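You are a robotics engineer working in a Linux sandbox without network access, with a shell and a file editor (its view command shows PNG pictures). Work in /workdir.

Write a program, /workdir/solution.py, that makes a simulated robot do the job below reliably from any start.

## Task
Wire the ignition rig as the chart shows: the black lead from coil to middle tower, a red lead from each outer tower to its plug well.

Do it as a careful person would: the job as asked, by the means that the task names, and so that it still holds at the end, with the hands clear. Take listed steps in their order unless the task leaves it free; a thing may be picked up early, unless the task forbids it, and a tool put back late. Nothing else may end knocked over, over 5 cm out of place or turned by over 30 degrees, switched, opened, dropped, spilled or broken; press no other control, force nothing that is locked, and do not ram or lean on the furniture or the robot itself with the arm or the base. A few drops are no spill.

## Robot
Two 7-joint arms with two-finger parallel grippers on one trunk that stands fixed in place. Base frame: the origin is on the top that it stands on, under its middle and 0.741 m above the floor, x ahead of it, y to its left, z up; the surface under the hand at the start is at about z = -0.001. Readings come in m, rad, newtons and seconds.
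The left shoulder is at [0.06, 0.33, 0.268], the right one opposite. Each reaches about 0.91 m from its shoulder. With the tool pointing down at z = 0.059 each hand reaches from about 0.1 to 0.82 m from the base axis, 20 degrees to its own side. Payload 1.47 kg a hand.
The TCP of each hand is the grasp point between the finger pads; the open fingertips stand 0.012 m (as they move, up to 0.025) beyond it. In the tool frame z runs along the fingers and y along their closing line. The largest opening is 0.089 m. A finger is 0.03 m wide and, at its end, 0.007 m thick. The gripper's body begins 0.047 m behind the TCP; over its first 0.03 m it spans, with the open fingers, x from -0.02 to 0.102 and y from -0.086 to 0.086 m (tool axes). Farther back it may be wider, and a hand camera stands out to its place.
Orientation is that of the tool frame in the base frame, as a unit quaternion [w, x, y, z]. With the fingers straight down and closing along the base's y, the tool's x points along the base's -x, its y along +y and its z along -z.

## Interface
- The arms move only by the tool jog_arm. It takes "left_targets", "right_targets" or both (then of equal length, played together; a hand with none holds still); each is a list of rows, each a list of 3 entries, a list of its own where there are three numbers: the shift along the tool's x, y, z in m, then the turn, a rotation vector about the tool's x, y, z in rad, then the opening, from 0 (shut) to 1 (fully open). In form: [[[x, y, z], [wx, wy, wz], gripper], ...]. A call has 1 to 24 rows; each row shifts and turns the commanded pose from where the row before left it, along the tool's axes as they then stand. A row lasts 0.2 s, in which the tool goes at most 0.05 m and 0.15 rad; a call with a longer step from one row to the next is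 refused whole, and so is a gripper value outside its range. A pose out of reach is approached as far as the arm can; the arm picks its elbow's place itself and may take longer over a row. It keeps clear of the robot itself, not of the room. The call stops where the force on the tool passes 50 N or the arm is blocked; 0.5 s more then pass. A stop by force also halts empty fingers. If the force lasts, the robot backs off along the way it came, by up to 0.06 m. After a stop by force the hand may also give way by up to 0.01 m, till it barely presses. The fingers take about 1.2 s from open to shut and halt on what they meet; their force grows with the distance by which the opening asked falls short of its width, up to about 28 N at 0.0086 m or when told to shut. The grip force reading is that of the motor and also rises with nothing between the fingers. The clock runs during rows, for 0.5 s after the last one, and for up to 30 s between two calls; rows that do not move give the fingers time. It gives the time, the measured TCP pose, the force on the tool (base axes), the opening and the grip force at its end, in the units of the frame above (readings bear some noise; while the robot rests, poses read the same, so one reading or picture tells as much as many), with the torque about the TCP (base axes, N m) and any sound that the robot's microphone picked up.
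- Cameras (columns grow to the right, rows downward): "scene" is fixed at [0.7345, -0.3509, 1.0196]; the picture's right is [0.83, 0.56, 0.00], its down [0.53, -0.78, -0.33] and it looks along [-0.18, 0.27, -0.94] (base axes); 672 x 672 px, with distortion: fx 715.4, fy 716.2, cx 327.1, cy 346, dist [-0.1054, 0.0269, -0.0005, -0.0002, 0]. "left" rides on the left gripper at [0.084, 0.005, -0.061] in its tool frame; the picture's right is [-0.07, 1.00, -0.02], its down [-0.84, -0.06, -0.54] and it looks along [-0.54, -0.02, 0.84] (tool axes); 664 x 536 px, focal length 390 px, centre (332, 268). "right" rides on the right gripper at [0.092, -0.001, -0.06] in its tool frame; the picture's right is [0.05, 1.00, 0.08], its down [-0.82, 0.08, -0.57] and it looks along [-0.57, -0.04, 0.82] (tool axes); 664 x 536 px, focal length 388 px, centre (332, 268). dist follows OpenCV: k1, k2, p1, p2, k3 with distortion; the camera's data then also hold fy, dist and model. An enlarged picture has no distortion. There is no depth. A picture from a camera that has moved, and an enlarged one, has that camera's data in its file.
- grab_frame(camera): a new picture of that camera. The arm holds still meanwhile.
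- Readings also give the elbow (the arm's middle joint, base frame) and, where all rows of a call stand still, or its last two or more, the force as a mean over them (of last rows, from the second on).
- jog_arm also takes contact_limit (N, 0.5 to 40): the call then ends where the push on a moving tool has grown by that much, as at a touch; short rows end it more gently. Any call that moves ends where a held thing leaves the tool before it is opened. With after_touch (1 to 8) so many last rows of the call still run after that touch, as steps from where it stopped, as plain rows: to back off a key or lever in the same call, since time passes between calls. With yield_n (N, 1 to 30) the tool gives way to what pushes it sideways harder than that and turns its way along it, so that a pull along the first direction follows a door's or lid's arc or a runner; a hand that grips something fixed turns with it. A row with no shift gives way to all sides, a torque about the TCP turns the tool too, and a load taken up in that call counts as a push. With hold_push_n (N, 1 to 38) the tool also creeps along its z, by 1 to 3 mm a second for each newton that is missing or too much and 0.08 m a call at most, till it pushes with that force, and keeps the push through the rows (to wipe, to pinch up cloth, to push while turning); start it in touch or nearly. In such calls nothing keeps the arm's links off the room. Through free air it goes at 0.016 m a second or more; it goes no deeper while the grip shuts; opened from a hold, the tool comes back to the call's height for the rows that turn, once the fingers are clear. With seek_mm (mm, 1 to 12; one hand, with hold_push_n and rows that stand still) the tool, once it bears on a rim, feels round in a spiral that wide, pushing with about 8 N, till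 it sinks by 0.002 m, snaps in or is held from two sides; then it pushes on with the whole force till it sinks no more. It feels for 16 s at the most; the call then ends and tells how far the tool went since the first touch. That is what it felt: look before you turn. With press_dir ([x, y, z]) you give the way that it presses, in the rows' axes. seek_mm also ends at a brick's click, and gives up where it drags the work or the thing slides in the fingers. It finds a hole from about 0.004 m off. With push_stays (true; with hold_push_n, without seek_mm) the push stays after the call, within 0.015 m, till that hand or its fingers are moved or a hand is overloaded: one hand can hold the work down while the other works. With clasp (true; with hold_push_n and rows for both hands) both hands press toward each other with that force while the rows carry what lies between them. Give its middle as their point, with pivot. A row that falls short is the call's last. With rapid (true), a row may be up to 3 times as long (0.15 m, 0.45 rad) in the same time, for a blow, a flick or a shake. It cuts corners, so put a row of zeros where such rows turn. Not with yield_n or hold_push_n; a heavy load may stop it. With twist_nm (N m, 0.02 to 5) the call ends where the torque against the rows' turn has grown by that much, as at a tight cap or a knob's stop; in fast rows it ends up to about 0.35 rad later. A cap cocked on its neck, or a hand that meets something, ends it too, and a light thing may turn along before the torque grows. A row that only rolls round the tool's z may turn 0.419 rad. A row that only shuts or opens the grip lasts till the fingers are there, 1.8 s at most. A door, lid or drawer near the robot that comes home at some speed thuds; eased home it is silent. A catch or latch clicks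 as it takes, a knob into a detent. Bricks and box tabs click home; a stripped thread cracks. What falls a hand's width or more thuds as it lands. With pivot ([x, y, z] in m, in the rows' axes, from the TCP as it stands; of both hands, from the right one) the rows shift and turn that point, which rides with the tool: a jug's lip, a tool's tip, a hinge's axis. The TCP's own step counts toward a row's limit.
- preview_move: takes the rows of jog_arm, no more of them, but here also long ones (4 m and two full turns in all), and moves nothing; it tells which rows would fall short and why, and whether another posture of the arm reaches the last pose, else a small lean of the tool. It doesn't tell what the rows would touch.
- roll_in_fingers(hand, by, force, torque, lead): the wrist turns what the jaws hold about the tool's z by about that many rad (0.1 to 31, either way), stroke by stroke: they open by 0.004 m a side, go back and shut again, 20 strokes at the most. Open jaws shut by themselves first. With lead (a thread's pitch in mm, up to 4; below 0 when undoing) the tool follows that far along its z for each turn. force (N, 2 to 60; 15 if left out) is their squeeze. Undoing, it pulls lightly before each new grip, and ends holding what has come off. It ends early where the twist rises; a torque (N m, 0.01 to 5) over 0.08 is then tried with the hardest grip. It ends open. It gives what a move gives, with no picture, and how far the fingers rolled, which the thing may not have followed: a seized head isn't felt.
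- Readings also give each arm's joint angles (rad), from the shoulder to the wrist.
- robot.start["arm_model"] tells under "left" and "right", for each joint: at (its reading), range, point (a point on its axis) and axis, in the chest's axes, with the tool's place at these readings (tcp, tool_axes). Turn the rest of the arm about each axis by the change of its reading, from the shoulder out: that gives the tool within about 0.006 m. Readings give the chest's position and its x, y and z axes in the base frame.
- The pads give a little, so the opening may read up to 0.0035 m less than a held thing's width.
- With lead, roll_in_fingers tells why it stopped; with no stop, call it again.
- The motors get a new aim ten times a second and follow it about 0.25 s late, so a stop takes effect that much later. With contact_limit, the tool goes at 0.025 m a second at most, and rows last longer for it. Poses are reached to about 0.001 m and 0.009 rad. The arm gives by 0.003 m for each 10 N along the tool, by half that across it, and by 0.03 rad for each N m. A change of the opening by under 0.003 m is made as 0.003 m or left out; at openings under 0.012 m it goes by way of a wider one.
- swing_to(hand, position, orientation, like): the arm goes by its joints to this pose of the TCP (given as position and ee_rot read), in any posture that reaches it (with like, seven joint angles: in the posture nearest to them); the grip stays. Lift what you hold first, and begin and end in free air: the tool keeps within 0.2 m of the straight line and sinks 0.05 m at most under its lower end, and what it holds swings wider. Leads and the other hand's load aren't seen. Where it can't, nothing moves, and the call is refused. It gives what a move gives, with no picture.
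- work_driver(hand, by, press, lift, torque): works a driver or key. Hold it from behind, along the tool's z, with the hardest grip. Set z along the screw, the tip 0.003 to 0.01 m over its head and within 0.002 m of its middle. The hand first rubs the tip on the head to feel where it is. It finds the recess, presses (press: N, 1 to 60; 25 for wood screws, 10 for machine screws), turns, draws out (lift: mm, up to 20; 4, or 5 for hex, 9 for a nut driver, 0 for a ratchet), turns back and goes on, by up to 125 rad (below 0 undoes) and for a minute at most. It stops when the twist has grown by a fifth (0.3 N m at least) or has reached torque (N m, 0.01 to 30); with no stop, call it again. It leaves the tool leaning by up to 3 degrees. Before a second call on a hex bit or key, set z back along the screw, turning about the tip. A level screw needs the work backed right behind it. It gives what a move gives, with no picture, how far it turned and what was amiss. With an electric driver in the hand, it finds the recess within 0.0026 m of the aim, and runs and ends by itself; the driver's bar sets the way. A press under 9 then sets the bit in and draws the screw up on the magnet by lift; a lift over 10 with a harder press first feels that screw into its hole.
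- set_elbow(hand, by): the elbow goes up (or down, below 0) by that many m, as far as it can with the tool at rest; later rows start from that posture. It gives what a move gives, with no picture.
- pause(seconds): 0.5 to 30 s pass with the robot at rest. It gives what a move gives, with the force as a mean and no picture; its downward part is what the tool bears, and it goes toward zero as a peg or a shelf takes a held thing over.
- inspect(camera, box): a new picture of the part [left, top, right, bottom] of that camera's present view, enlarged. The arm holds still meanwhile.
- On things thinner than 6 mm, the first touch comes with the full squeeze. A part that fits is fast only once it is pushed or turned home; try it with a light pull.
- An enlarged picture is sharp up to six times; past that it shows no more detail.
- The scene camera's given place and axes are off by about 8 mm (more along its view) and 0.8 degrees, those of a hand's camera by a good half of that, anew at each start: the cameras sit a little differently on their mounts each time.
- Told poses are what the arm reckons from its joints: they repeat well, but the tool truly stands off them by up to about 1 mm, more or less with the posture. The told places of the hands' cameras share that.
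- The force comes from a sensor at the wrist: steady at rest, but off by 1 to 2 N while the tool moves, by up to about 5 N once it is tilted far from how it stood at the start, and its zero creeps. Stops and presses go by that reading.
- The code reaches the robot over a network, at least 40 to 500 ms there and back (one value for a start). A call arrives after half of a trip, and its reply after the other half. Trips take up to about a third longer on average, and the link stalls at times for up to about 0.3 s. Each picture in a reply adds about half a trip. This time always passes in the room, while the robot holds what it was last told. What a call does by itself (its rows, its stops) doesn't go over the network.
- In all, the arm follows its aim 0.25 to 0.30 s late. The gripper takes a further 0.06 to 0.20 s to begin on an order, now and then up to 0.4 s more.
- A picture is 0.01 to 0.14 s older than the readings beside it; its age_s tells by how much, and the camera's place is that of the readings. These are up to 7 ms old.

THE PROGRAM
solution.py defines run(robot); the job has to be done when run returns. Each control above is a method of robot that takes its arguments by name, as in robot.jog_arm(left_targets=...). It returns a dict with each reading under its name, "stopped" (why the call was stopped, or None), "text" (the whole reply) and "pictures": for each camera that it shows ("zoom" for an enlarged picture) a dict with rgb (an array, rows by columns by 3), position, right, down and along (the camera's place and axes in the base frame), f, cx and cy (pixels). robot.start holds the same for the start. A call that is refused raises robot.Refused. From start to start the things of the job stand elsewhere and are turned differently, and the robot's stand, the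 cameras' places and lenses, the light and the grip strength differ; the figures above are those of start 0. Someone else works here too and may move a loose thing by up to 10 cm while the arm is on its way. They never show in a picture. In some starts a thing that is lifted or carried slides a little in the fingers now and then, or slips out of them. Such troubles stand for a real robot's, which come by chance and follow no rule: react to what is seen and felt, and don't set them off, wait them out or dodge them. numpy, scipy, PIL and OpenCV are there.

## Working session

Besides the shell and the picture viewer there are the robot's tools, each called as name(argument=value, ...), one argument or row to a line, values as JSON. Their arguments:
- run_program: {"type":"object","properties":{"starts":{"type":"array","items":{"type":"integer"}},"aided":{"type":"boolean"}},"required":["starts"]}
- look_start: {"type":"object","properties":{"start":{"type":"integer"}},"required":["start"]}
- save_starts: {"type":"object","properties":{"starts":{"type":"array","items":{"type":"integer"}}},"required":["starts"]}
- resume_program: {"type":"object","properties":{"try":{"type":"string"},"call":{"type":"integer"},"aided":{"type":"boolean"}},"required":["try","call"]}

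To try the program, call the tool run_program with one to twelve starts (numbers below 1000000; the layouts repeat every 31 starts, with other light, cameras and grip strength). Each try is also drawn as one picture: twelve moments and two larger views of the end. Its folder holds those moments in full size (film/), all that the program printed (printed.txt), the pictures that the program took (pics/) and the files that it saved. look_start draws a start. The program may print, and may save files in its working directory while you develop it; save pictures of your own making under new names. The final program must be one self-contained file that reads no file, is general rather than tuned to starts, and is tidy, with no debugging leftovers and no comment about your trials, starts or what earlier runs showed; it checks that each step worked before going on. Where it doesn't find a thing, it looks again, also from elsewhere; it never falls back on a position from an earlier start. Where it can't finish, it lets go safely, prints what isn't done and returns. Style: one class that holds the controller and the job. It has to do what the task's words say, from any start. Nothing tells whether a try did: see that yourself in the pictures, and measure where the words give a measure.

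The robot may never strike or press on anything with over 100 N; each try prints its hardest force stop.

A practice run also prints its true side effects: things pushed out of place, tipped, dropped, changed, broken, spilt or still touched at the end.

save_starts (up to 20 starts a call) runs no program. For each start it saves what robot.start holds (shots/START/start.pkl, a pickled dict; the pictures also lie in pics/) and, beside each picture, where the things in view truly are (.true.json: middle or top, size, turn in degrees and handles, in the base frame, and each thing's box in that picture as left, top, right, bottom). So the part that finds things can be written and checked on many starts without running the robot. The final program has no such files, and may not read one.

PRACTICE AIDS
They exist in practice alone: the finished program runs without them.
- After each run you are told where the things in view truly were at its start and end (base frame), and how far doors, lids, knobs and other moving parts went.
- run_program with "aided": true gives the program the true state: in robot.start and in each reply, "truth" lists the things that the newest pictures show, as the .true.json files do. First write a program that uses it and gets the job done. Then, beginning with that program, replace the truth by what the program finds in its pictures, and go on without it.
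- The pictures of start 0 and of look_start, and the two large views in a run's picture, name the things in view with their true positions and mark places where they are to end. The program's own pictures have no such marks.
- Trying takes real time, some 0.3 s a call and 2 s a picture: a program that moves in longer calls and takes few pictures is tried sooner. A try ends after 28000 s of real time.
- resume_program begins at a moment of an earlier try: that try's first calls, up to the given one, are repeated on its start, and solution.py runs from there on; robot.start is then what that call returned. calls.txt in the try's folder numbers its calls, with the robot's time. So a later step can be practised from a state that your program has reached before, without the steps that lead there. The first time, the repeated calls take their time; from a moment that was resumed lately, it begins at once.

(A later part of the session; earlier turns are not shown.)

```bash
cd /workdir && cat src/00_head.py src/10_control.py
```

```text
"""Wire the ignition rig: the black lead from coil to middle tower, then the red leads by the chart.

Each boot is found in 3D with a hand camera, gripped with the hand leaning, turned pin down
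and pressed in till it clicks and seats. Lengths are in metres, in the base frame unless said otherwise.
"""
import itertools
from types import SimpleNamespace as Record

import cv2
import numpy as np
from scipy.optimize import least_squares, linear_sum_assignment
from scipy.spatial import cKDTree
from scipy.spatial.transform import Rotation

UP = np.array([0.0, 0.0, 1.0])
HANDS = ("left", "right")
STILL = (np.zeros(3), np.zeros(3))

# The rig's own frame: origin under its middle on the board, x toward the coil, z up.
SOCKETS = {
    "1": (-0.190, 0.0, 0.064), "2": (-0.130, 0.0, 0.064),
    "3": (-0.070, 0.0, 0.064), "4": (-0.010, 0.0, 0.064),
    "A": (0.061, -0.024, 0.102), "B": (0.061, 0.024, 0.102),
    "C": (0.109, 0.024, 0.102), "D": (0.109, -0.024, 0.102),
    "middle": (0.085, 0.0, 0.112), "coil": (0.195, 0.0, 0.106),
}
SURVEYS = [  # sets of places from which the leads are looked at
    [(-0.16, 0.08, 0.52), (-0.13, 0.35, 0.40), (0.13, 0.35, 0.40), (0.16, 0.08, 0.52)],
    [(0.35, 0.15, 0.42), (0.25, -0.25, 0.44), (-0.10, -0.25, 0.44), (-0.35, 0.15, 0.42)],
]
BOARD, BOARD_THICKNESS = np.array([(-0.400, -0.080), (0.400, 0.224)]), 0.008  # two opposite corners
RIG_BOXES = [(0.0, 0.240, 0.062, 0.010), (-0.100, 0.123, 0.036, 0.064)]  # x, half x, half y, top
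RIG_DRUMS = [(0.085, 0.0, 0.049, 0.085), (0.195, 0.0, 0.027, 0.094)]  # x, y, radius, top

# The chart's sheet leans back. Marks on it: to the right of its drawn disc's middle, and above that.
SHEET_AXES = np.array([(1.0, 0.0, 0.0), (0.0, 0.5, 0.866)])
SHEET = np.array([(-0.286, -0.162), (0.134, 0.135)])  # two opposite corners
CHART_PRINT = [  # rounded boxes: middle, half sizes, radius, darkness
    (0, 0, 0, 0, 0.048, 1.0), (0.092, 0, 0, 0, 0.008, 1.2), (-0.167, -0.006, 0.097, 0.032, 0.004, 0.2),
    *[(u, v, 0, 0, 0.012, -0.7) for u in (-0.023, 0.023) for v in (-0.023, 0.023)],
    (-0.080, 0.114, 0.188, 0.008, 0, 0.55), (-0.092, 0.090, 0.176, 0.005, 0, 0.35),
    (-0.129, -0.123, 0.138, 0.006, 0, 0.45)]
WELL_NUMBERS = [(-0.2436 + 0.0504 * k, 0.0) for k in range(4)]  # 1 to 4 in the drawing
RED_FIGURES = [(-0.1524 + 0.085 * k, -0.101) for k in range(4)]  # what follows "A to" ... "D to"
CHART_PRINT += [(u, v, 0.004, 0.009, 0, 0.5) for u, v in WELL_NUMBERS + RED_FIGURES]
CHART_HOLD = np.array([(-0.076, 0.175), (-0.076, 0.125)])  # over the middle of its top edge, and on it
CHART_ASIDE = (0.076, 0.53, 0.0)  # in the rig's frame: with its disc over this, it is out of the way

# A boot is given by the middle of its face and by the axis along which its pin points.
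PIN_LENGTH, PIN_RADIUS = 0.016, 0.0034
BARREL_LENGTH, BARREL_RADIUS = 0.024, 0.0085
BOOT_LENGTH = 0.044
OUTLINE = np.array(  # along the axis, sideways, toward the outline's top; outward along, sideways
    [(s / 1000, side * across / 1000, front / 1000, ahead, side * (1 - ahead))
     for side in (-1, 1) for s, across, front, ahead in [
         (16, 0.5, 2.35, 1), (16, 1.4, 1.95, 1), (13.5, 3.4, 0, 0), (11.5, 3.4, 0, 0), (9.5, 3.4, 0, 0),
         (7, 3.4, 0, 0), (4.5, 3.4, 0, 0), (2, 3.4, 0, 0), (0, 0.6, -3.35, 1), (0, 1.8, -2.9, 1),
         (0, 0.6, 8.5, 1), (0, 2.0, 8.25, 1), (0, 4.6, 7.15, 1), (0, 5.9, 6.1, 1), (0, 7.0, 4.8, 1),
         (0, 7.7, 3.6, 1), (-1.5, 8.5, 0, 0), (-4, 8.5, 0, 0), (-9, 8.5, 0, 0), (-15, 8.5, 0, 0),
         (-21.5, 8.5, 0, 0), (-27, 7.35, 0, 0), (-31, 6.4, 0, 0), (-35, 5.45, 0, 0), (-39, 4.95, 0, 0),
         (-42, 4.7, 0, 0)]])
ON_PIN, AT_PIN_TIP = OUTLINE[:, 0] > 0, OUTLINE[:, 0] > 0.015
AT_PIN_FOOT = (OUTLINE[:, 0] == 0) & (abs(OUTLINE[:, 1]) < PIN_RADIUS)
ANY_WAY = np.diag([0.004] * 3 + [0.15] * 3)  # how far a roughly found boot may be shifted and tilted
IN_FINGERS = np.array([  # the same for a held one, in its own axes
    (0.001, 0, 0, 0, 0, 0), (0, 0.0007, 0, 0, 0, 0), (0, 0, 0.003, 0, 0, 0),
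    (0.0015, 0, 0, 0.1, 0, 0), (0, 0, 0, 0, 0.02, 0)])
COLOURS = ("red", "black")
CABLE_RADIUS = 0.0035
CABLE_LENGTH = {"black": 0.261, "red": 0.424}

# The hand, in the tool frame.
WIDE, OPEN, NARROW, SHUT = 0.033, 0.025, 0.021, 0.0
FULL_OPENING = 0.089
FINGER = np.array([(x, y, z) for x in (-0.016, 0.016)  # a hull round a finger, y from its pad
                   for y, z in [(-0.0007, 0.026), (0.013, 0.026), (0.036, -0.035), (-0.0007, -0.035)]])
FINGER_WIDTH = 0.03
FINGER_CORNER = np.array([-FINGER_WIDTH / 2, 0.0, 0.0247])
HAND_BALLS = np.array(  # x, y, z, radius
    [(x, side * y, z, radius) for side in (-1, 1) for x, y, z, radius in [
        (-0.0125, 0.0165, 0.0222, 0.0035), (0.0, 0.016, 0.021, 0.004),
        (0.0125, 0.0165, 0.0222, 0.0035), (-0.007, 0.018, 0.006, 0.008),
        (0.007, 0.018, 0.006, 0.008), (0.0, 0.018, -0.010, 0.014), (0.0, 0.026, -0.026, 0.014),
        (0.0, 0.044, -0.040, 0.009), (0.0, 0.056, -0.044, 0.008), (-0.008, 0.040, -0.058, 0.012),
        (0.008, 0.040, -0.058, 0.012), (0.0, 0.026, -0.078, 0.028), (0.0, 0.020, -0.102, 0.034),
        (0.0, 0.014, -0.130, 0.039)]]
    + [(0.0, 0.0, -0.068, 0.024), (-0.038, 0.0, -0.102, 0.025), (0.065, 0.0, -0.108, 0.016),
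       (0.0, 0.0, -0.165, 0.045), (0.0, 0.0, -0.210, 0.046), (0.0, 0.0, -0.255, 0.052)])
# A grip: the pin's lean from the tool's x toward its z, how far the fingers pass the boot's axis,
# and how far its face stands ahead of them.
GRIPS = np.array([*itertools.product((0.1, 0.35, 0.6, 0.8, 1.0), (0.005, 0.007, 0.013), (0.004,)),
                  *itertools.product((0.6, 0.8, 1.0), (0.005, 0.007), (-0.005,))])
OVER_LOOPS = 0.38  # at this height the hand is clear of all that stands on the rig
STAND_OFF = 0.06  # the hand comes at a boot from this far back
HOVER = 0.028  # a carried boot's face stops this high over its socket
ON_RIM = 0.0135  # a pushed boot whose face stays higher than this has missed the hole
RIM_PUSH, FULL_PUSH, SEAT_PUSH = 5.5, 41.0, 20.0  # newtons: on a rim, till the click, after the click
STIFFNESS = 3300.0  # of the arm, in newtons a metre
PROBES = [(0, 0)] + [(radius, first + k * np.pi / 3)  # where the hole is felt for: how far off, which way
                     for radius, first in [(0.0018, 0), (0.0031, np.pi / 6), (0.0038, 0)]
                     for k in (0, 3, 1, 4, 2, 5)]

# The numbers that make a plan, each with its least and greatest value and its usual change.
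DRAFT = np.array(
    [(0, 99, 0), (0.02, 1.05, 0.12), (0.004, 0.014, 0.0012), (-0.006, 0.006, 0.002)]  # choice, grip
    + [(-9, 9, 0.1), (-9, 12, 0.15), (0.035, 0.2, 0.02)]  # hand at boot, at socket; last height
    + 2 * [(-2, 2, 0.04), (-2, 2, 0.04), (0.11, 0.4, 0.025), (0, 1, 0.2), (0, 1, 0.2)]  # way points
    + 7 * [(-4, 4, 0.35)])  # the first posture
# A carry in steps, as weights of its key points: where the boot is, how far it has swung and spun.
ROUTE_STEPS = np.maximum(1 - abs(np.r_[0, np.linspace(1, 4, 16), 4.5, 5, 6][:, None] - np.arange(7)), 0)
SEED_LOW = np.array([-1.0, -0.6, -0.9, 1.0, -2.8, -1.0, -2.8])  # postures with the elbow up
SEED_HIGH = np.array([1.4, 0.8, 0.9, 2.6, 2.8, 2.0, 2.8])


def unit(v):
    return v / np.maximum(np.linalg.norm(v, axis=-1, keepdims=True), 1e-12)


def length(v):
    return np.linalg.norm(v, axis=-1)


def turn(rotvec):
    """Rotation matrices for rotation vectors of any batch shape."""
    rotvec = np.asarray(rotvec, float)
    return Rotation.from_rotvec(rotvec.reshape(-1, 3)).as_matrix().reshape(rotvec.shape + (3,))


def turn_between(a, b):
    """The least rotation vector that takes direction a to direction b."""
    axis = np.cross(a, b)
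    return unit(axis) * np.arctan2(length(axis), np.sum(a * b, axis=-1))[..., None]


def bearing(v):
    return np.arctan2(v[..., 1], v[..., 0])


def level(angle):
    """Level unit vectors with these bearings."""
    return np.stack([np.cos(angle), np.sin(angle), np.zeros_like(angle)], axis=-1)


def all_round(count):
    """Directions spread evenly over the sphere."""
    z = np.linspace(-1, 1, count)[:, None]
    return level(2.39996 * np.arange(count)) * np.sqrt(1 - z ** 2) + z * UP


def disc(radius):
    return cv2.getStructuringElement(cv2.MORPH_ELLIPSE, (2 * radius + 1, 2 * radius + 1))


def wrapped(angle):
    return (angle + np.pi) % (2 * np.pi) - np.pi


def excess(value, limit):
    return np.maximum(value - limit, 0)


class IgnitionJob:
    """The robot's controller and the job. A step that fails raises RuntimeError."""

    def __init__(self, robot):
        self.robot = robot
        self.now = dict(robot.start)
        self.random = np.random.default_rng(0)
        self.hand = "right"
        self.opening = dict.fromkeys(HANDS, FULL_OPENING)
        self.mount, self.mount_error = {}, {}
        for self.hand in HANDS:
            place, axes = self.pose()
            view = self.as_view(robot.start["pictures"][self.hand])
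            self.mount[self.hand] = (axes.T @ (view.origin - place), axes.T @ view.axes)
        self.rig_origin, self.rig_axes = np.zeros(3), np.eye(3)
        self.grey = {}  # the board's colour in each hand's camera
        self.wiring = []  # for each lead, in the order of the work: colour, socket, socket
        self.loose = np.zeros((0, 3))  # where boots lay before the present lead was taken up
        self.plugged = {}  # socket -> colour of the boot in it
        self.arches = {}  # first socket of a lead -> points along its cable
        self.views = []  # of the latest survey
        self.stand = None  # of the chart: the middle of its drawn disc, and its yaw
        self.chart = np.zeros((0, 3))  # points on the chart and under it

    # ---------------------------------------------------------------- moving the arm

    def call(self, control, **arguments):
        reply = getattr(self.robot, control)(**arguments)
        self.now.update(reply)
        return reply

    def reading(self, name):
        return np.array(self.now[f"{self.hand}_{name}"], float)

    def pose(self):
        quaternion = np.roll(self.reading("ee_rot"), -1)
        return self.reading("position"), Rotation.from_quat(quaternion).as_matrix()

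    def jog(self, steps, control="jog_arm", **options):
        """Send (shift, turn) steps in the tool's axes, with the opening that is set."""
        grip = self.opening[self.hand] / FULL_OPENING
        rows = [[[*map(float, shift)], [*map(float, spin)], grip] for shift, spin in steps]
        for first in range(0, len(rows), 24):
            reply = self.call(control, **{f"{self.hand}_targets": rows[first:first + 24]}, **options)
            if reply["stopped"]:
                break
        return reply

        self.opening[self.hand] = opening
        self.jog([STILL])

    def steps_through(self, poses, pace, turn_pace):
        place, axes = self.pose()
        steps = []
        for goal, goal_axes in poses:
            spin = Rotation.from_matrix(axes.T @ goal_axes).as_rotvec()
            count = int(max(length(goal - place) / pace, length(spin) / turn_pace)) + 1
            steps += [((axes @ turn(spin * k / count)).T @ (goal - place) / count, spin / count)
                      for k in range(count)]
            place, axes = goal, goal_axes
        return steps

    def follow(self, poses, pace=0.04, **options):
        """Go through the poses on straight lines; tell whether the last one was reached."""
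        reply = self.jog(self.steps_through(poses, pace, 0.145) + [STILL], **options)
        (place, axes), (goal, goal_axes) = self.pose(), poses[-1]
        return not reply["stopped"] and length(place - goal) < 0.006 and abs(axes - goal_axes).max() < 0.06

    def can_follow(self, poses):
        reply = self.jog(self.steps_through(poses, np.inf, np.inf), "preview_move")
        return not str(reply.get(f"{self.hand} hand would fall short")).startswith("row")

    def raised(self, joints, height):
        """The clearest straight way up from a posture to a height: where it ends, and its cost."""
        places, axes, pivots, _ = self.forward(joints[None])
        rise = excess(height, places[0, 2])
        drifts = np.vstack([(pivots[0, 0] - places[0]) * [1, 1, 0], level(np.arange(6) * np.pi / 3)])
        paths = places + np.linspace(0, rise * (UP + 0.6 * drifts), 8, axis=1)
        postures, misses = self.track(np.tile(joints, (7, 1)), paths, np.tile(axes, (7, 8, 1, 1)))
        costs = (100 * misses.max(1) + 0.1 * self.strain(postures[:, -1])
                 + self.risk(postures.reshape(-1, 7)).reshape(misses.shape).sum(1))
        best = costs.argmin()
        return Record(pose=(paths[best, -1], axes[0]), joints=postures[best, -1], rise=rise, cost=costs[best])

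    def travel(self, joints):
        """Swing through free air to a posture, going as high as it takes to clear the room."""
        routes = []
        for height in (0.0, 0.30, OVER_LOOPS, OVER_LOOPS + 0.08):
            start, end = self.raised(self.reading("joint angles"), height), self.raised(joints, height)
            swing = np.linspace(start.joints, end.joints, 25)
            if height >= OVER_LOOPS or self.posture_clearance(swing).min() > 0.025:
                routes.append((height + start.cost + self.risk(swing).sum() + end.cost, start, end))
        for _, start, end in sorted(routes, key=lambda route: route[0]):
            if length(self.pose()[0] - start.pose[0]) > 0.01 and not self.follow([start.pose]):
                continue
            place, axes = end.pose
            orientation = np.roll(Rotation.from_matrix(axes).as_quat(), 1)
            try:
                reply = self.call("swing_to", hand=self.hand, position=place.tolist(),
                                  orientation=orientation.tolist(), like=end.joints.tolist())
            except self.robot.Refused:
                continue
            return not reply["stopped"] and self.follow([(self.forward(joints[None])[0][0], axes)])
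        return False

    def park(self):
        """Bring the hand up and back to its own shoulder's side."""
        side = 1 if self.hand == "left" else -1
        self.follow([self.raised(self.reading("joint angles"), OVER_LOOPS).pose])
        place, axes = np.array([0.25, side * 0.30, 0.40]), np.diag([-1.0, 1.0, -1.0])
        spins = turn(np.linspace(0, 2 * np.pi, 8, endpoint=False)[:, None] * UP) @ axes
        joints = self.best_posture(np.tile(place, (8, 1)), spins)
        return joints is not None and self.travel(joints)

    def change_hands(self):
        self.park()
        self.hand = HANDS[self.hand == HANDS[0]]

    # ---------------------------------------------------------------- kinematics

    def forward(self, joints):
        """Tool places, tool axes, joint points and joint axes for a batch of postures."""
        model = self.robot.start["arm_model"][self.hand]
        axes, shift = np.tile(np.eye(3), (len(joints), 1, 1)), np.array(self.now["chest position"])
        pivots, hinges = [], []
        for angle, point, hinge in zip((joints - model["at"]).T, np.array(model["point"]),
                                       unit(np.array(model["axis"]))):
            pivots.append(axes @ point + shift)
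            hinges.append(axes @ hinge)
            axes = axes @ turn(angle[:, None] * hinge)
            shift = pivots[-1] - axes @ point
        tool = Rotation.from_matrix(np.transpose(model["tool_axes"])).as_matrix()
        return axes @ model["tcp"] + shift, axes @ tool, np.stack(pivots, 1), np.stack(hinges, 1)

    def solve(self, joints, places, axes, rounds):
        """Move postures toward poses with the least joint motion, as the arm itself does."""
        low, high = np.transpose(self.robot.start["arm_model"][self.hand]["range"])
        for _ in range(rounds):
            at, at_axes, pivots, hinges = self.forward(joints)
            spin = Rotation.from_matrix(axes @ at_axes.transpose(0, 2, 1)).as_rotvec()
            error = np.hstack([places - at, 0.3 * spin])
            jacobian = np.concatenate([np.cross(hinges, at[:, None] - pivots), 0.3 * hinges], 2)
            normal = jacobian.transpose(0, 2, 1) @ jacobian + 1e-4 * np.eye(6)
            step = (jacobian @ np.linalg.solve(normal, error[..., None]))[..., 0]
            step /= np.maximum(1, np.abs(step).max(1, keepdims=True) / 0.5)
            joints = np.clip(joints + step, low + 0.05, high - 0.05)
        return joints, length(error)

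    def seek_postures(self, places, axes, seeds):
        """Postures that reach the poses, each with the index of its pose."""
        index = np.repeat(np.arange(len(places)), seeds)
        joints = self.random.uniform(SEED_LOW, SEED_HIGH, (len(index), 7))
        joints[::seeds] = self.reading("joint angles")
        joints, miss = self.solve(joints, places[index], axes[index], 25)
        return joints[miss < 5e-4], index[miss < 5e-4]

    def track(self, joints, places, axes):
        """The postures that the arm takes along each path, and by how much it falls short."""
        postures, misses = [], []
        for k in range(places.shape[1]):
            joints, miss = self.solve(joints, places[:, k], axes[:, k], 4)
            postures.append(joints)
            misses.append(miss)
        return np.stack(postures, 1), np.stack(misses, 1)

    def strain(self, joints):
        """How ill postures suit the arm: joints near their ends, stretched out, elbow low."""
        low, high = np.transpose(self.robot.start["arm_model"][self.hand]["range"])
        room = np.minimum(joints - low, high - joints)
        elbow = self.forward(joints)[2][:, 3, 2]
        return (40 * (np.maximum(0.4 - room, 0) ** 2).sum(1) + 8 * np.maximum(0.33 - elbow, 0)
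                + 15 * (excess([-1.0, 0.85, -1.0], joints[:, 1::2]) ** 2).sum(1)
                + 0.5 * excess(abs(joints[:, 2]), 1.2))

    def best_posture(self, places, axes, extra=0.0):
        """The handiest clear posture for any one of the poses, or None."""
        joints, index = self.seek_postures(places, axes, 12)
        if not len(joints):
            return None
        room = self.posture_clearance(joints).min(0)
        cost = (np.broadcast_to(extra, len(places))[index] + 60 * excess(0.05, room) + 1000 * (room < 0.025)
                + self.strain(joints) + 0.25 * length(joints - self.reading("joint angles")))
        return joints[cost.argmin()] if cost.min() < 1000 else None

    # ---------------------------------------------------------------- the room

    def from_rig(self, points):
        return np.asarray(points) @ self.rig_axes.T + self.rig_origin

    def to_rig(self, points):
        return (points - self.rig_origin) @ self.rig_axes

    def socket(self, name):
        return self.from_rig(SOCKETS[name])

    def height(self, points):
        """Over the board, or beside that over the table."""
        local = self.to_rig(points)
        beside = np.maximum(BOARD[0] - local[..., :2], local[..., :2] - BOARD[1]).max(-1)
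        return local[..., 2] + np.clip(beside - 0.004, 0, BOARD_THICKNESS)

    def rig_distance(self, points):
        """Signed distance from the rig and the boots that stand in it."""
        x, y, z = np.moveaxis(self.to_rig(points), -1, 0)
        drums = RIG_DRUMS + [(a, b, 0.009, top + BARREL_LENGTH * (name in self.plugged))
                             for name, (a, b, top) in SOCKETS.items()]
        drums += [(*SOCKETS[name][:2], 0.006, SOCKETS[name][2] + BOOT_LENGTH) for name in self.plugged]
        solids = [(np.hypot(x - a, y - b) - radius, z - top) for a, b, radius, top in drums]
        solids += [(np.maximum(abs(x - a) - half_x, abs(y) - half_y), z - top)
                   for a, half_x, half_y, top in RIG_BOXES]
        return np.min([np.where((beside > 0) & (above > 0), np.hypot(beside, above),
                                np.maximum(beside, above)) for beside, above in solids], axis=0)

    @staticmethod
    def cloud_distance(cloud, points, limit):
        distance = np.full(points.shape[:-1], limit)
        if len(cloud):
            near = ((points > cloud.min(0) - limit) & (points < cloud.max(0) + limit)).all(-1)
            distance[near] = cKDTree(cloud).query(points[near], eps=0.05, distance_upper_bound=limit)[0]
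        return np.minimum(distance, limit)

    def loop_distance(self, points, limit, own):
        """Distance from the cables' loops and from what they enclose; the own lead doesn't count."""
        loops = [np.linspace(arch, arch[::-1], 14)[:7].reshape(-1, 3)
                 for name, arch in self.arches.items() if name != own]
        return self.cloud_distance(np.vstack([np.zeros((0, 3)), *loops]), points, limit) - CABLE_RADIUS

    def clearance(self, points, radii, own=None):
        """The room between balls and what is rigid, and between them and the cables' loops."""
        limit = np.max(radii) + 0.04
        trunk = np.hypot(points[..., 0], points[..., 1]) - 0.06
        chart = self.cloud_distance(self.chart, points, limit + 0.03) - 0.02
        hard = np.min([self.height(points), trunk, chart], axis=0)
        _, across, height = np.moveaxis(self.to_rig(points), -1, 0)
        near = np.maximum(abs(across) - 0.11, height - 0.21) < radii
        hard[near] = np.minimum(hard[near], self.rig_distance(points[near]))
        return np.array([hard, self.loop_distance(points, limit, own)]) - radii

    def hand_balls(self, places, axes):
        lens, lens_axes = self.mount[self.hand]
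        balls = np.vstack([HAND_BALLS, [*(lens - 0.016 * lens_axes[:, 2]), 0.022]])
        return places[..., None, :] + balls[:, :3] @ np.swapaxes(axes, -1, -2), balls[:, 3]

    def arm_balls(self, joints):
        pivots = self.forward(joints)[2]
        return np.linspace(pivots[:, 3], pivots[:, 5], 6, axis=1), 0.065

    def posture_clearance(self, joints):
        return np.minimum(self.clearance(*self.hand_balls(*self.forward(joints)[:2])).min(-1),
                          self.clearance(*self.arm_balls(joints)).min(-1))

    def risk(self, joints):
        hard, soft = self.posture_clearance(joints)
        return 40 * excess(0.04, hard) + 10 * excess(0.03, soft) + 200 * excess(0.005, soft)

    def crowding(self, points, radii, wanted, own=None):
        """The cost of sets of balls that have less room than wanted."""
        hard, soft = self.clearance(points, radii, own)
        lack, caught = excess(1, hard / wanted).max(-1), excess(0.006, soft).max(-1)
        return 3 * lack + 60 * np.log1p(excess(lack, 0.5)) + 60 * caught + 500 * excess(caught, 0.022)

    def hand_crowding(self, places, axes, own=None, margin=0.0015):
        """The farther a part of the hand is from the fingertips, the more room it is given."""
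        points, radii = self.hand_balls(places, axes)
        behind = 0.022 - self.hand_balls(np.zeros(3), np.eye(3))[0][:, 2]
        return self.crowding(points, radii, np.minimum(margin + 0.15 * behind, 0.03), own)
```

```bash
cd /workdir && cat src/60_plan.py src/70_act.py src/80_job.py
```

```text
    # ---------------------------------------------------------------- planning

    @staticmethod
    def grip(lean, depth, ahead):
        """A held boot in the tool frame: its face, and its axes (toward the hand, across, pin)."""
        axes = turn(np.multiply.outer(np.pi / 2 - lean, [0, 1, 0]))
        toward, pin = axes[..., 0], axes[..., 2]
        beside_tower = excess(FINGER_WIDTH * np.sin(lean), depth + 0.007)
        ahead = np.maximum(ahead, 0.003 - beside_tower / np.tan(lean))
        face = (toward * (toward @ FINGER_CORNER + depth)[..., None]
                + pin * (pin @ abs(FINGER_CORNER) + ahead)[..., None])
        x, _, z = np.moveaxis(face - np.multiply.outer(np.linspace(0, BARREL_LENGTH), pin), -1, 0)
        between_pads = np.mean((abs(x) < abs(FINGER_CORNER[0])) & (z < FINGER_CORNER[2]), axis=0)
        return Record(face=face, axes=axes, cost=6 * (1 - between_pads) ** 2 + 500 * excess(0.007, depth))

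    @staticmethod
    def tool_pose(grip, face, axes):
        """The tool's pose that gives a held boot this face and these axes."""
        tool = axes @ np.swapaxes(grip.axes, -1, -2)
        return face - (tool @ grip.face[..., None])[..., 0], tool

    @staticmethod
    def upright(side):
        """The axes of a boot that is held pin down with the hand at this bearing from it."""
        return turn(np.multiply.outer(side, UP)) @ np.diag([1.0, -1.0, -1.0])

    def shoulder(self):
        return self.forward(self.reading("joint angles")[None])[2][0, 1]

    def pose_cost(self, place, axes, own=None):
        """The cost of a pose at a boot, with the way in along the fingers and the arm's reach."""
        x, y, z = np.einsum("...i,...ij->j...", self.shoulder() - place, axes)
        to_wrist = np.hypot(np.hypot(x, y) - 0.076, z + 0.247)
        return (self.hand_crowding(place, axes, own) + 40 * excess(abs(to_wrist - 0.41), 0.18)
                + self.hand_crowding(place - 0.5 * STAND_OFF * axes[..., 2], axes, own) / 2
                + self.hand_crowding(place - STAND_OFF * axes[..., 2], axes, own) / 2)

    def side_cost(self, side):
        """Once a red lead stands, the hand keeps to the side of the rig on which the leads lie."""
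        return 20.0 * ("red" in self.plugged.values()) * ((level(side) @ self.rig_axes)[..., 1] < 0.35)

    def brushing(self, boot, points, radii):
        """The cost of balls that come near a tied boot's cable, or near the boots that lie round it."""
        clouds = [(self.arches[boot.tied][5:], 120), (boot.others, 250)] if boot.tied else []
        return sum(weight * excess(0.015, self.cloud_distance(cloud, points, 0.09) - radii).max(-1)
                   for cloud, weight in clouds)

    def take_cost(self, boot, place, axes):
        return self.pose_cost(place, axes) + sum(
            self.brushing(boot, *self.hand_balls(place - back * axes[..., 2], axes))
            for back in np.linspace(0, STAND_OFF, 3))

    def crossing_cost(self, lead, faces):
        """A red boot may cross the rig only where it passes neither through nor round the black loop."""
        x, y, _ = np.moveaxis(self.to_rig(np.linspace(faces[:, :-1], faces[:, 1:], 4)), -1, 0)
        inside = np.minimum(excess(x, SOCKETS["A"][0]), excess(0.02, abs(y)))
        return 1500 * inside.max((0, 2)) * (lead.colour == "red")

    def snagging(self, lead, places, axes):
        """The cost of carries in which the hand sweeps so close by a loop that it could hook it."""
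        points, radii = self.hand_balls(places, axes)
        strides = np.diff(points, axis=1)
        room = self.loop_distance(points[:, 1:] - strides / 2, 0.12, lead.tied) - radii - length(strides) / 2
        return 2 * excess(1, room / 0.01).max((1, 2)) ** 2

    def cable_cost(self, lead, end, faces, swing, side):
        """What carries do to a lead: a cost, and where its other end is at each step."""
        spans = CABLE_LENGTH[lead.colour] + 2 * BOOT_LENGTH - 0.12 * swing
        if lead.tied:
            gaps = faces - end[:, None]
            cost = (100 * excess(length(gaps), spans - 0.05) + 10 * excess(0.1, length(gaps[..., :2]))).sum(1)
            return cost, faces - gaps
        ends = []
        for face, span, swung in zip(faces.transpose(1, 0, 2), spans.T, swing.T):
            gap = (face - end) * [1, 1, 0]
            most = np.sqrt(np.maximum(span ** 2 - (face - end)[:, 2] ** 2, 0.1 ** 2))
            kept = np.clip(length(gap), np.minimum(0.17 + 0.45 * excess(0.7, swung), most), most)
            end = end + gap - unit(gap) * kept[:, None]
            ends.append(end)
        cost = 15 * excess(length(gap), 0.24) + 30 * excess(faces[..., 2].max(1), 0.17)
        # The short lead's end leaves the board, and may go round with the hand.
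        for landing in [end, faces[:, -1] - 0.2 * level(side)][:2 if lead.colour == "black" else 1]:
            x, y, _ = self.to_rig(landing).T
            cost += (25 * excess(0.15, y) + 15 * excess(abs(x), 0.18)
                     + 15 * excess(abs(length((landing - self.shoulder())[:, :2]) - 0.53), 0.13))
        return cost, np.stack(ends, 1)

    def drafts(self, choices, count):
        """Random plans, each a row of numbers, round the grips that suit both ends of the carry."""
        rolls = np.radians(np.r_[np.arange(-180, 180, 15), -6, 6])
        sides = np.radians(np.arange(0, 360, 15)) + bearing(self.rig_axes[:, 0])
        grips = self.grip(*GRIPS.T[..., None])
        put = {name: self.pose_cost(*self.tool_pose(grips, self.socket(name), self.upright(sides)), boot.tied)
               for boot, name in choices}
        costs = []
        for boot, name in choices:
            held = turn(turn_between(-UP, boot.axis)) @ self.upright(bearing(boot.axis) + rolls)
            take = self.take_cost(boot, *self.tool_pose(grips, boot.face, held)) + grips.cost
            costs.append(take[:, :, None] + put[name][:, None] + self.side_cost(sides) - boot.urgency)
        odds = np.exp((np.min(costs) - np.ravel(costs)) / 1.5)
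        drafts = []
        for drawn in self.random.choice(len(odds), count, p=odds / odds.sum()):
            which, grip, roll, side = np.unravel_index(drawn, np.shape(costs))
            boot, goal = choices[which][0], self.socket(choices[which][1])
            haul, rise = self.random.uniform([-0.14, 0.045], [0.0 if boot.tied else 0.16, 0.1])
            first = boot.face + haul * unit(boot.face - boot.other_end) + self.random.normal(0, 0.02, 3)
            ways = np.array([first, (first + goal) / 2 + self.random.normal(0, 0.06, 3)])
            ways[:, 2] = max(goal[2] + rise, boot.face[2] + 0.025)
            turned = np.sort(self.random.uniform(0, [1.5, 1.2], (2, 2)), axis=0)
            drafts.append([which, *GRIPS[grip], rolls[roll], sides[side], rise,
                           *np.hstack([ways, turned]).flat, *self.random.uniform(SEED_LOW, SEED_HIGH)])
        return np.array(drafts)

    def unfold(self, choices, drafts, refused):
        """The poses and postures that drafts stand for, and their costs."""
        drafts = np.clip(drafts, DRAFT[:, 0], DRAFT[:, 1])
        lead, (roll, side, rise) = choices[0][0], drafts[:, 4:7].T
        which = drafts[:, 0].astype(int)
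        face, axis, end, goal = np.stack([(boot.face, boot.axis, boot.other_end, self.socket(name))
                                          for boot, name in choices], 1)[:, which]
        keys = np.zeros((len(drafts), 7, 5))
        keys[:, :2, :3] = np.stack([face, face + 0.025 * UP], 1)
        keys[:, 2:4], keys[:, 4:, 3:] = drafts[:, 7:17].reshape(-1, 2, 5), 1
        keys[:, 4, :3] = goal + 0.04 * level(side) + np.outer(rise, UP)
        keys[:, 5:, :3] = np.stack([goal + HOVER * UP, goal], 1)
        faces, (swing, share) = ROUTE_STEPS @ keys[..., :3], (ROUTE_STEPS @ keys[..., 3:]).transpose(2, 0, 1)
        cost, ends = self.cable_cost(lead, end, faces, swing, side)
        cost -= np.array([boot.urgency for boot, _ in choices])[which]
        cable = np.unwrap(bearing(ends - faces))

        # The hand spins about the boot the way that never takes it across the boot's own cable.
        first = (bearing(axis) + roll - cable[:, 0]) % (2 * np.pi)
        swept = cable - cable[:, :1]
        spin = share * ((side - cable[:, -1]) % (2 * np.pi) - first + swept[:, -1])[:, None]
        cost += 5 * excess(abs(first[:, None] + spin - swept - np.pi).max(1), 1.6) ** 2
        cost += 0.08 * (spin - 2 * swept)[:, -1] ** 2
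        held = (turn(spin[..., None] * UP) @ turn((1 - swing[..., None]) * turn_between(-UP, axis)[:, None])
                @ self.upright(bearing(axis) + roll)[:, None])
        grip = self.grip(*drafts[:, 1:4].T[..., None])
        places, axes = self.tool_pose(grip, faces, held)
        body = faces[:, 3:-3, None] + held[:, 3:-3, None, :, 2] * np.linspace(0.008, -0.1, 7)[:, None]
        strides = length(np.diff([faces, places - 0.2 * axes[..., 2], places + 0.1 * axes[..., 0]], axis=2))
        cost += (grip.cost[:, 0] + self.side_cost(side) + (strides + 100 * excess(strides, 0.065)).sum((0, 2))
                 + self.take_cost(lead, places[:, 0], axes[:, 0]) + self.crossing_cost(lead, faces)
                 + self.pose_cost(places[:, -1] - 0.002 * UP, axes[:, -1], lead.tied)
                 + self.hand_crowding(places[:, 2:-3], axes[:, 2:-3], lead.tied, 0.015).max(1)
                 + self.hand_crowding(places[:, -3:-1], axes[:, -3:-1], lead.tied).max(1)
                 + self.snagging(lead, places[:, 2:-3], axes[:, 2:-3])
                 + self.crowding(body, BARREL_RADIUS, 0.015, lead.tied).max(1))

        ready, miss = self.solve(drafts[:, 17:], places[:, 0] - STAND_OFF * axes[:, 0, :, 2], axes[:, 0], 16)
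        drafts[:, 17:] = ready
        postures, misses = self.track(ready, places, axes)
        flat = postures.reshape(-1, 7)
        toil = self.strain(flat) + self.crowding(*self.arm_balls(flat), 0.04, lead.tied)
        toil = toil.reshape(misses.shape)
        cost += (toil.max(1) + toil[:, -1] + 6 * excess(abs(np.diff(postures, axis=1)).max((1, 2)), 0.45)
                 + 3 * self.brushing(lead, *self.arm_balls(postures[:, 0]))
                 + 300 * np.sqrt(excess(np.maximum(miss, misses.max(1)), 0.001)))
        for other in refused:
            cost += 10 * (abs(postures - other.postures).max((1, 2)) < 0.7)
        return Record(draft=drafts, cost=cost, places=places, axes=axes, ready=ready, postures=postures,
                      side=side, landing=ends[:, -1])

    def plan(self, choices, refused=()):
        """The best way to do one of the (boot, socket) choices, unlike those that the arm refused.

        The best of many random drafts are varied, and fewer of them kept from round to round."""
        plans = self.unfold(choices, self.drafts(choices, 1000), refused)
        drafts, costs = plans.draft, plans.cost
        for kept in (80, 80, 60, 40, 40, 24, 24, 12, 12, 12, 6, 6, 6, 3, 3, 3):
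            drafts = drafts[np.argsort(costs)[:kept], None]
            shape = (kept, 240 // kept, len(DRAFT))
            change = DRAFT[:, 2] * self.random.normal(size=shape) * (self.random.random(shape) < 0.25)
            change[:, 0] = 0
            plans = self.unfold(choices, (drafts + change).reshape(240, -1), refused)
            best = plans.cost.reshape(kept, -1).argmin(1) + shape[1] * np.arange(kept)
            drafts, costs = plans.draft[best], plans.cost[best]
        plan = Record(**{key: value[plans.cost.argmin()] for key, value in vars(plans).items()})
        plan.boot, plan.socket = choices[int(plan.draft[0])]
        plan.grip = self.grip(*plan.draft[1:4])
        return plan

    # ---------------------------------------------------------------- handling a boot

    def holds_boot(self):
        return 0.0135 < self.reading("grip_width") < 0.0195 and self.opening[self.hand] == SHUT

    def reach_for(self, choices):
        """Go to the start of a good plan that the arm agrees to follow; give that plan, or None."""
        plans, refused = [], []
        for bearable in (10, 12, 16, 22, 30):
            plans = sorted(plans + [self.plan(choices, refused)], key=lambda plan: plan.cost)
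            if plans[0].cost < bearable:
                plan = plans.pop(0)
                if self.travel(plan.ready) and self.can_follow([*zip(plan.places, plan.axes)]):
                    return plan
                refused.append(plan)
        return None

    def face_boot(self, choices):
        """Bring the hand before a boot that a close look bears out; give the plan and that boot."""
        for slack in (0.005, 0.007, 0.010):
            plan = choices and self.reach_for(choices)
            if not plan:
                break
            boot = self.confirm(plan.boot)
            if boot and length([boot.face - plan.boot.face, (boot.axis - plan.boot.axis) / 40]).max() < slack:
                return plan, boot
            self.let_go()
            choices = boot and [(boot, plan.socket)]
        return None, None

    @staticmethod
    def way_clear(boot, place, axes, margin):
        """The least shift along the closing line that keeps the fingers off what lies round a boot."""
        x, y, z = ((boot.litter + CABLE_RADIUS * UP - place) @ axes).T
        y = y[(abs(x) < FINGER_WIDTH / 2 + margin) & (z < FINGER_CORNER[2] + margin)]
        shift = min(np.linspace(-0.016, 0.016, 17),
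                    key=lambda shift: excess(0.0185 + margin, abs(y - shift)).sum() + 0.3 * abs(shift))
        return shift * unit(axes[:, 1] * [1, 1, 0])

    def feel_along(self, points, axes):
        """Go slowly through the points, stopping at a touch; tell whether the last one was reached."""
        self.follow([(point, axes) for point in np.repeat(points, 2, axis=0)], pace=0.005, contact_limit=6)
        return length(self.pose()[0] - points[-1]) < 0.0025

    def straddle(self, place, axes):
        """Bring the open fingers to a pose. If they land on something, a level run-up pushes it off."""
        between = unit(np.cross(axes[:, 1], UP))
        for run_up in (0, 0.04, -0.05, 0.08):
            start = place - run_up * np.sign(between @ axes[:, 2]) * between
            if not run_up or self.clearance(*self.hand_balls(start, axes))[0].min() > 0.001:
                self.follow([(point - 0.02 * axes[:, 2], axes) for point in (place, start)], pace=0.015)
                if self.feel_along([start, place], axes):
                    return True
                self.opening[self.hand] = OPEN
        return False

    def pick(self, plan, boot):
        """Grip the boot. One that lies too close to something is first pinched and drawn clear."""
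        held = turn(turn_between(plan.boot.axis, boot.axis)) @ plan.axes[0] @ plan.grip.axes
        place, axes = self.tool_pose(plan.grip, boot.face, held)
        too_low = excess(0.009, self.height(place + axes @ FINGER_CORNER))
        over = place + too_low * axes[:, 2] / min(axes[2, 2], -0.4)
        self.opening[self.hand] = NARROW if too_low else WIDE
        if not self.straddle(over, axes):
            return False
        for margin in (0.004, 0.008, 0.012):
            shift = self.way_clear(boot, place, axes, margin)
            if too_low and length(shift) > 0.001:
                self.set_grip(SHUT)
                self.feel_along([over + 1.4 * shift + 0.002 * UP, over + shift], axes)
                self.set_grip(NARROW)
            if not too_low or self.feel_along([place + shift], axes):
                self.set_grip(SHUT)
                return self.holds_boot()
            self.set_grip(WIDE)
            self.set_grip(OPEN)
        return False

    def carry(self, plan):
        poses = [*zip(plan.places, plan.axes)]
        return all(self.follow(part, pace=0.025) and self.holds_boot()
                   for part in (poses[1:6], poses[6:-1]))

    def press(self, grip, goal):
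        """Push the held boot down step by step, giving way sideways, and take the load off again.

        Tell whether it clicked, and how high over the socket its face came to stand."""
        (start, axes), rest = self.pose(), self.reading("contact_force")
        shift, aim = (ON_RIM - 0.0015 - (start + axes @ grip.face - goal)[2]) * UP, start
        clicked = False
        for _ in range(26):
            reply = self.jog([(axes.T @ shift / 2, np.zeros(3))] * 2 + [STILL])
            aim = aim + shift
            place, load = self.pose()[0], self.reading("contact_force") - rest
            height = (place + axes @ grip.face - goal)[2]
            clicked |= "snap" in str(reply.get("heard"))
            spare = (SEAT_PUSH if clicked else RIM_PUSH if height > ON_RIM else FULL_PUSH) - load[2]
            if reply["stopped"] or spare < 0 or height < -0.006:
                break
            shift = np.clip(np.r_[load[:2], -spare - 3] / STIFFNESS, [-0.002, -0.002, -0.004], 0.002)
        if not reply["stopped"]:
            self.jog([(axes.T @ (place - aim) / 3, np.zeros(3))] * 3 + [STILL])
        return clicked, height

    def plug(self, plan):
        """Set the pin in its socket, feeling round for the hole if need be, and press it home."""
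        goal, upright = self.socket(plan.socket), self.upright(plan.side)
        misses = jams = 0
        while misses < len(PROBES) and jams < 3 and self.holds_boot():
            grip = self.gauge(plan.grip, plan.boot.colour)
            radius, way = PROBES[misses]
            place, axes = self.tool_pose(grip, goal + radius * level(plan.side + way), upright)
            room = self.clearance(*self.hand_balls(place, axes))[0].min()
            slid_back = (plan.grip.face - grip.face) @ grip.axes[:, 2]
            if grip.body < 0.35 or grip.pin < 0.2 or room < -0.004 or slid_back > 0.007:
                break
            self.follow([(place + rise * UP, axes) for rise in (HOVER - 0.003, PIN_LENGTH + 0.003)], 0.008)
            clicked, height = self.press(grip, goal)
            if clicked:
                return True
            place, axes = self.pose()
            self.follow([(place + (HOVER - height) * UP, axes)], pace=0.005)
            misses += height > ON_RIM
            jams += not ON_RIM < height < PIN_LENGTH + 0.003
        return False

    def put_back(self, plan):
        """Go back along the carry from wherever it ended, and lay the boot down if it is held."""
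        reached = length(plan.places[:-1] - self.pose()[0]).argmin()
        poses = [*zip(plan.places, plan.axes)][reached:0:-1]
        if poses and self.opening[self.hand] == SHUT and self.reading("grip_width") > 0.003:
            self.follow(poses + [(plan.places[0] + 0.008 * UP, plan.axes[0])], pace=0.025)
        self.let_go()

    def let_go(self, aside=0.0):
        """Open the fingers and draw the hand back along them, then aside from the rig's length."""
        self.set_grip(OPEN)
        place, axes = self.pose()
        back = 0.005 * UP - STAND_OFF * axes[:, 2]
        aside = aside * np.sign(self.to_rig(place + 3 * back)[1]) * self.rig_axes[:, 1]
        self.follow([(place + back, axes), (place + 1.7 * back + aside, axes)], pace=0.018)

    # ---------------------------------------------------------------- the job

    def plug_one_end(self, colour, *ends):
        """Make one attempt at the next end of a lead; tell whether it clicked."""
        tied = next((name for name in ends if name in self.plugged), None)
        names = [name for name in ends if name != tied][:2 if colour == "black" else 1]
        boots = self.seek_ends(colour, tied)
        plan, boot = self.face_boot([*itertools.product(boots, names)])
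        if not plan:
            return False
        if not (self.pick(plan, boot) and self.carry(plan) and self.plug(plan)):
            self.put_back(plan)
            return False
        self.let_go(aside=0.06)
        self.plugged[plan.socket] = colour
        other = self.seated(tied) if tied else Record(face=plan.landing, axis=-UP)
        self.arches[tied or plan.socket] = self.arch(self.seated(plan.socket), other)
        return True

    def open_leads(self):
        return [lead for lead in self.wiring if not set(lead[1:]) <= set(self.plugged)]

    def wire(self):
        failures = 0
        for _ in range(40):
            self.take_stock()
            if not self.open_leads():
                return
            failures = 0 if self.plug_one_end(*self.open_leads()[0]) else failures + 1
            if failures == 7:
                break
        raise RuntimeError("too many attempts failed")

    def wire_with_chart_aside(self):
        """A chart that stands over the leads is moved away for the work, and then put back."""
        home = self.stand
        try:
            self.stand_chart(self.from_rig(CHART_ASIDE), bearing(self.rig_axes[:, 0]))
            self.find_rig()
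            self.wire()
        finally:
            self.stand_chart(*home)

    def work(self):
        """Do the job, or as much of it as can be done, and end with the hands clear."""
        try:
            self.find_rig()
            if self.to_rig(self.chart)[:, 1].min() < BOARD[1, 1]:
                self.wire_with_chart_aside()
            else:
                self.wire()
            print("Wired:", ", ".join(f"{first} to {second}" for _, first, second in self.wiring))
        except (RuntimeError, self.robot.Refused) as trouble:
            leads = ["the {} lead from {} to {}".format(*lead) for lead in self.open_leads()]
            rest = "putting the chart back" if self.wiring else "the wiring"
            print(f"Not done: {', '.join(leads) or rest} ({trouble}).")
            if self.opening[self.hand] == SHUT:
                self.let_go()
        self.park()


def run(robot):
    IgnitionJob(robot).work()
```

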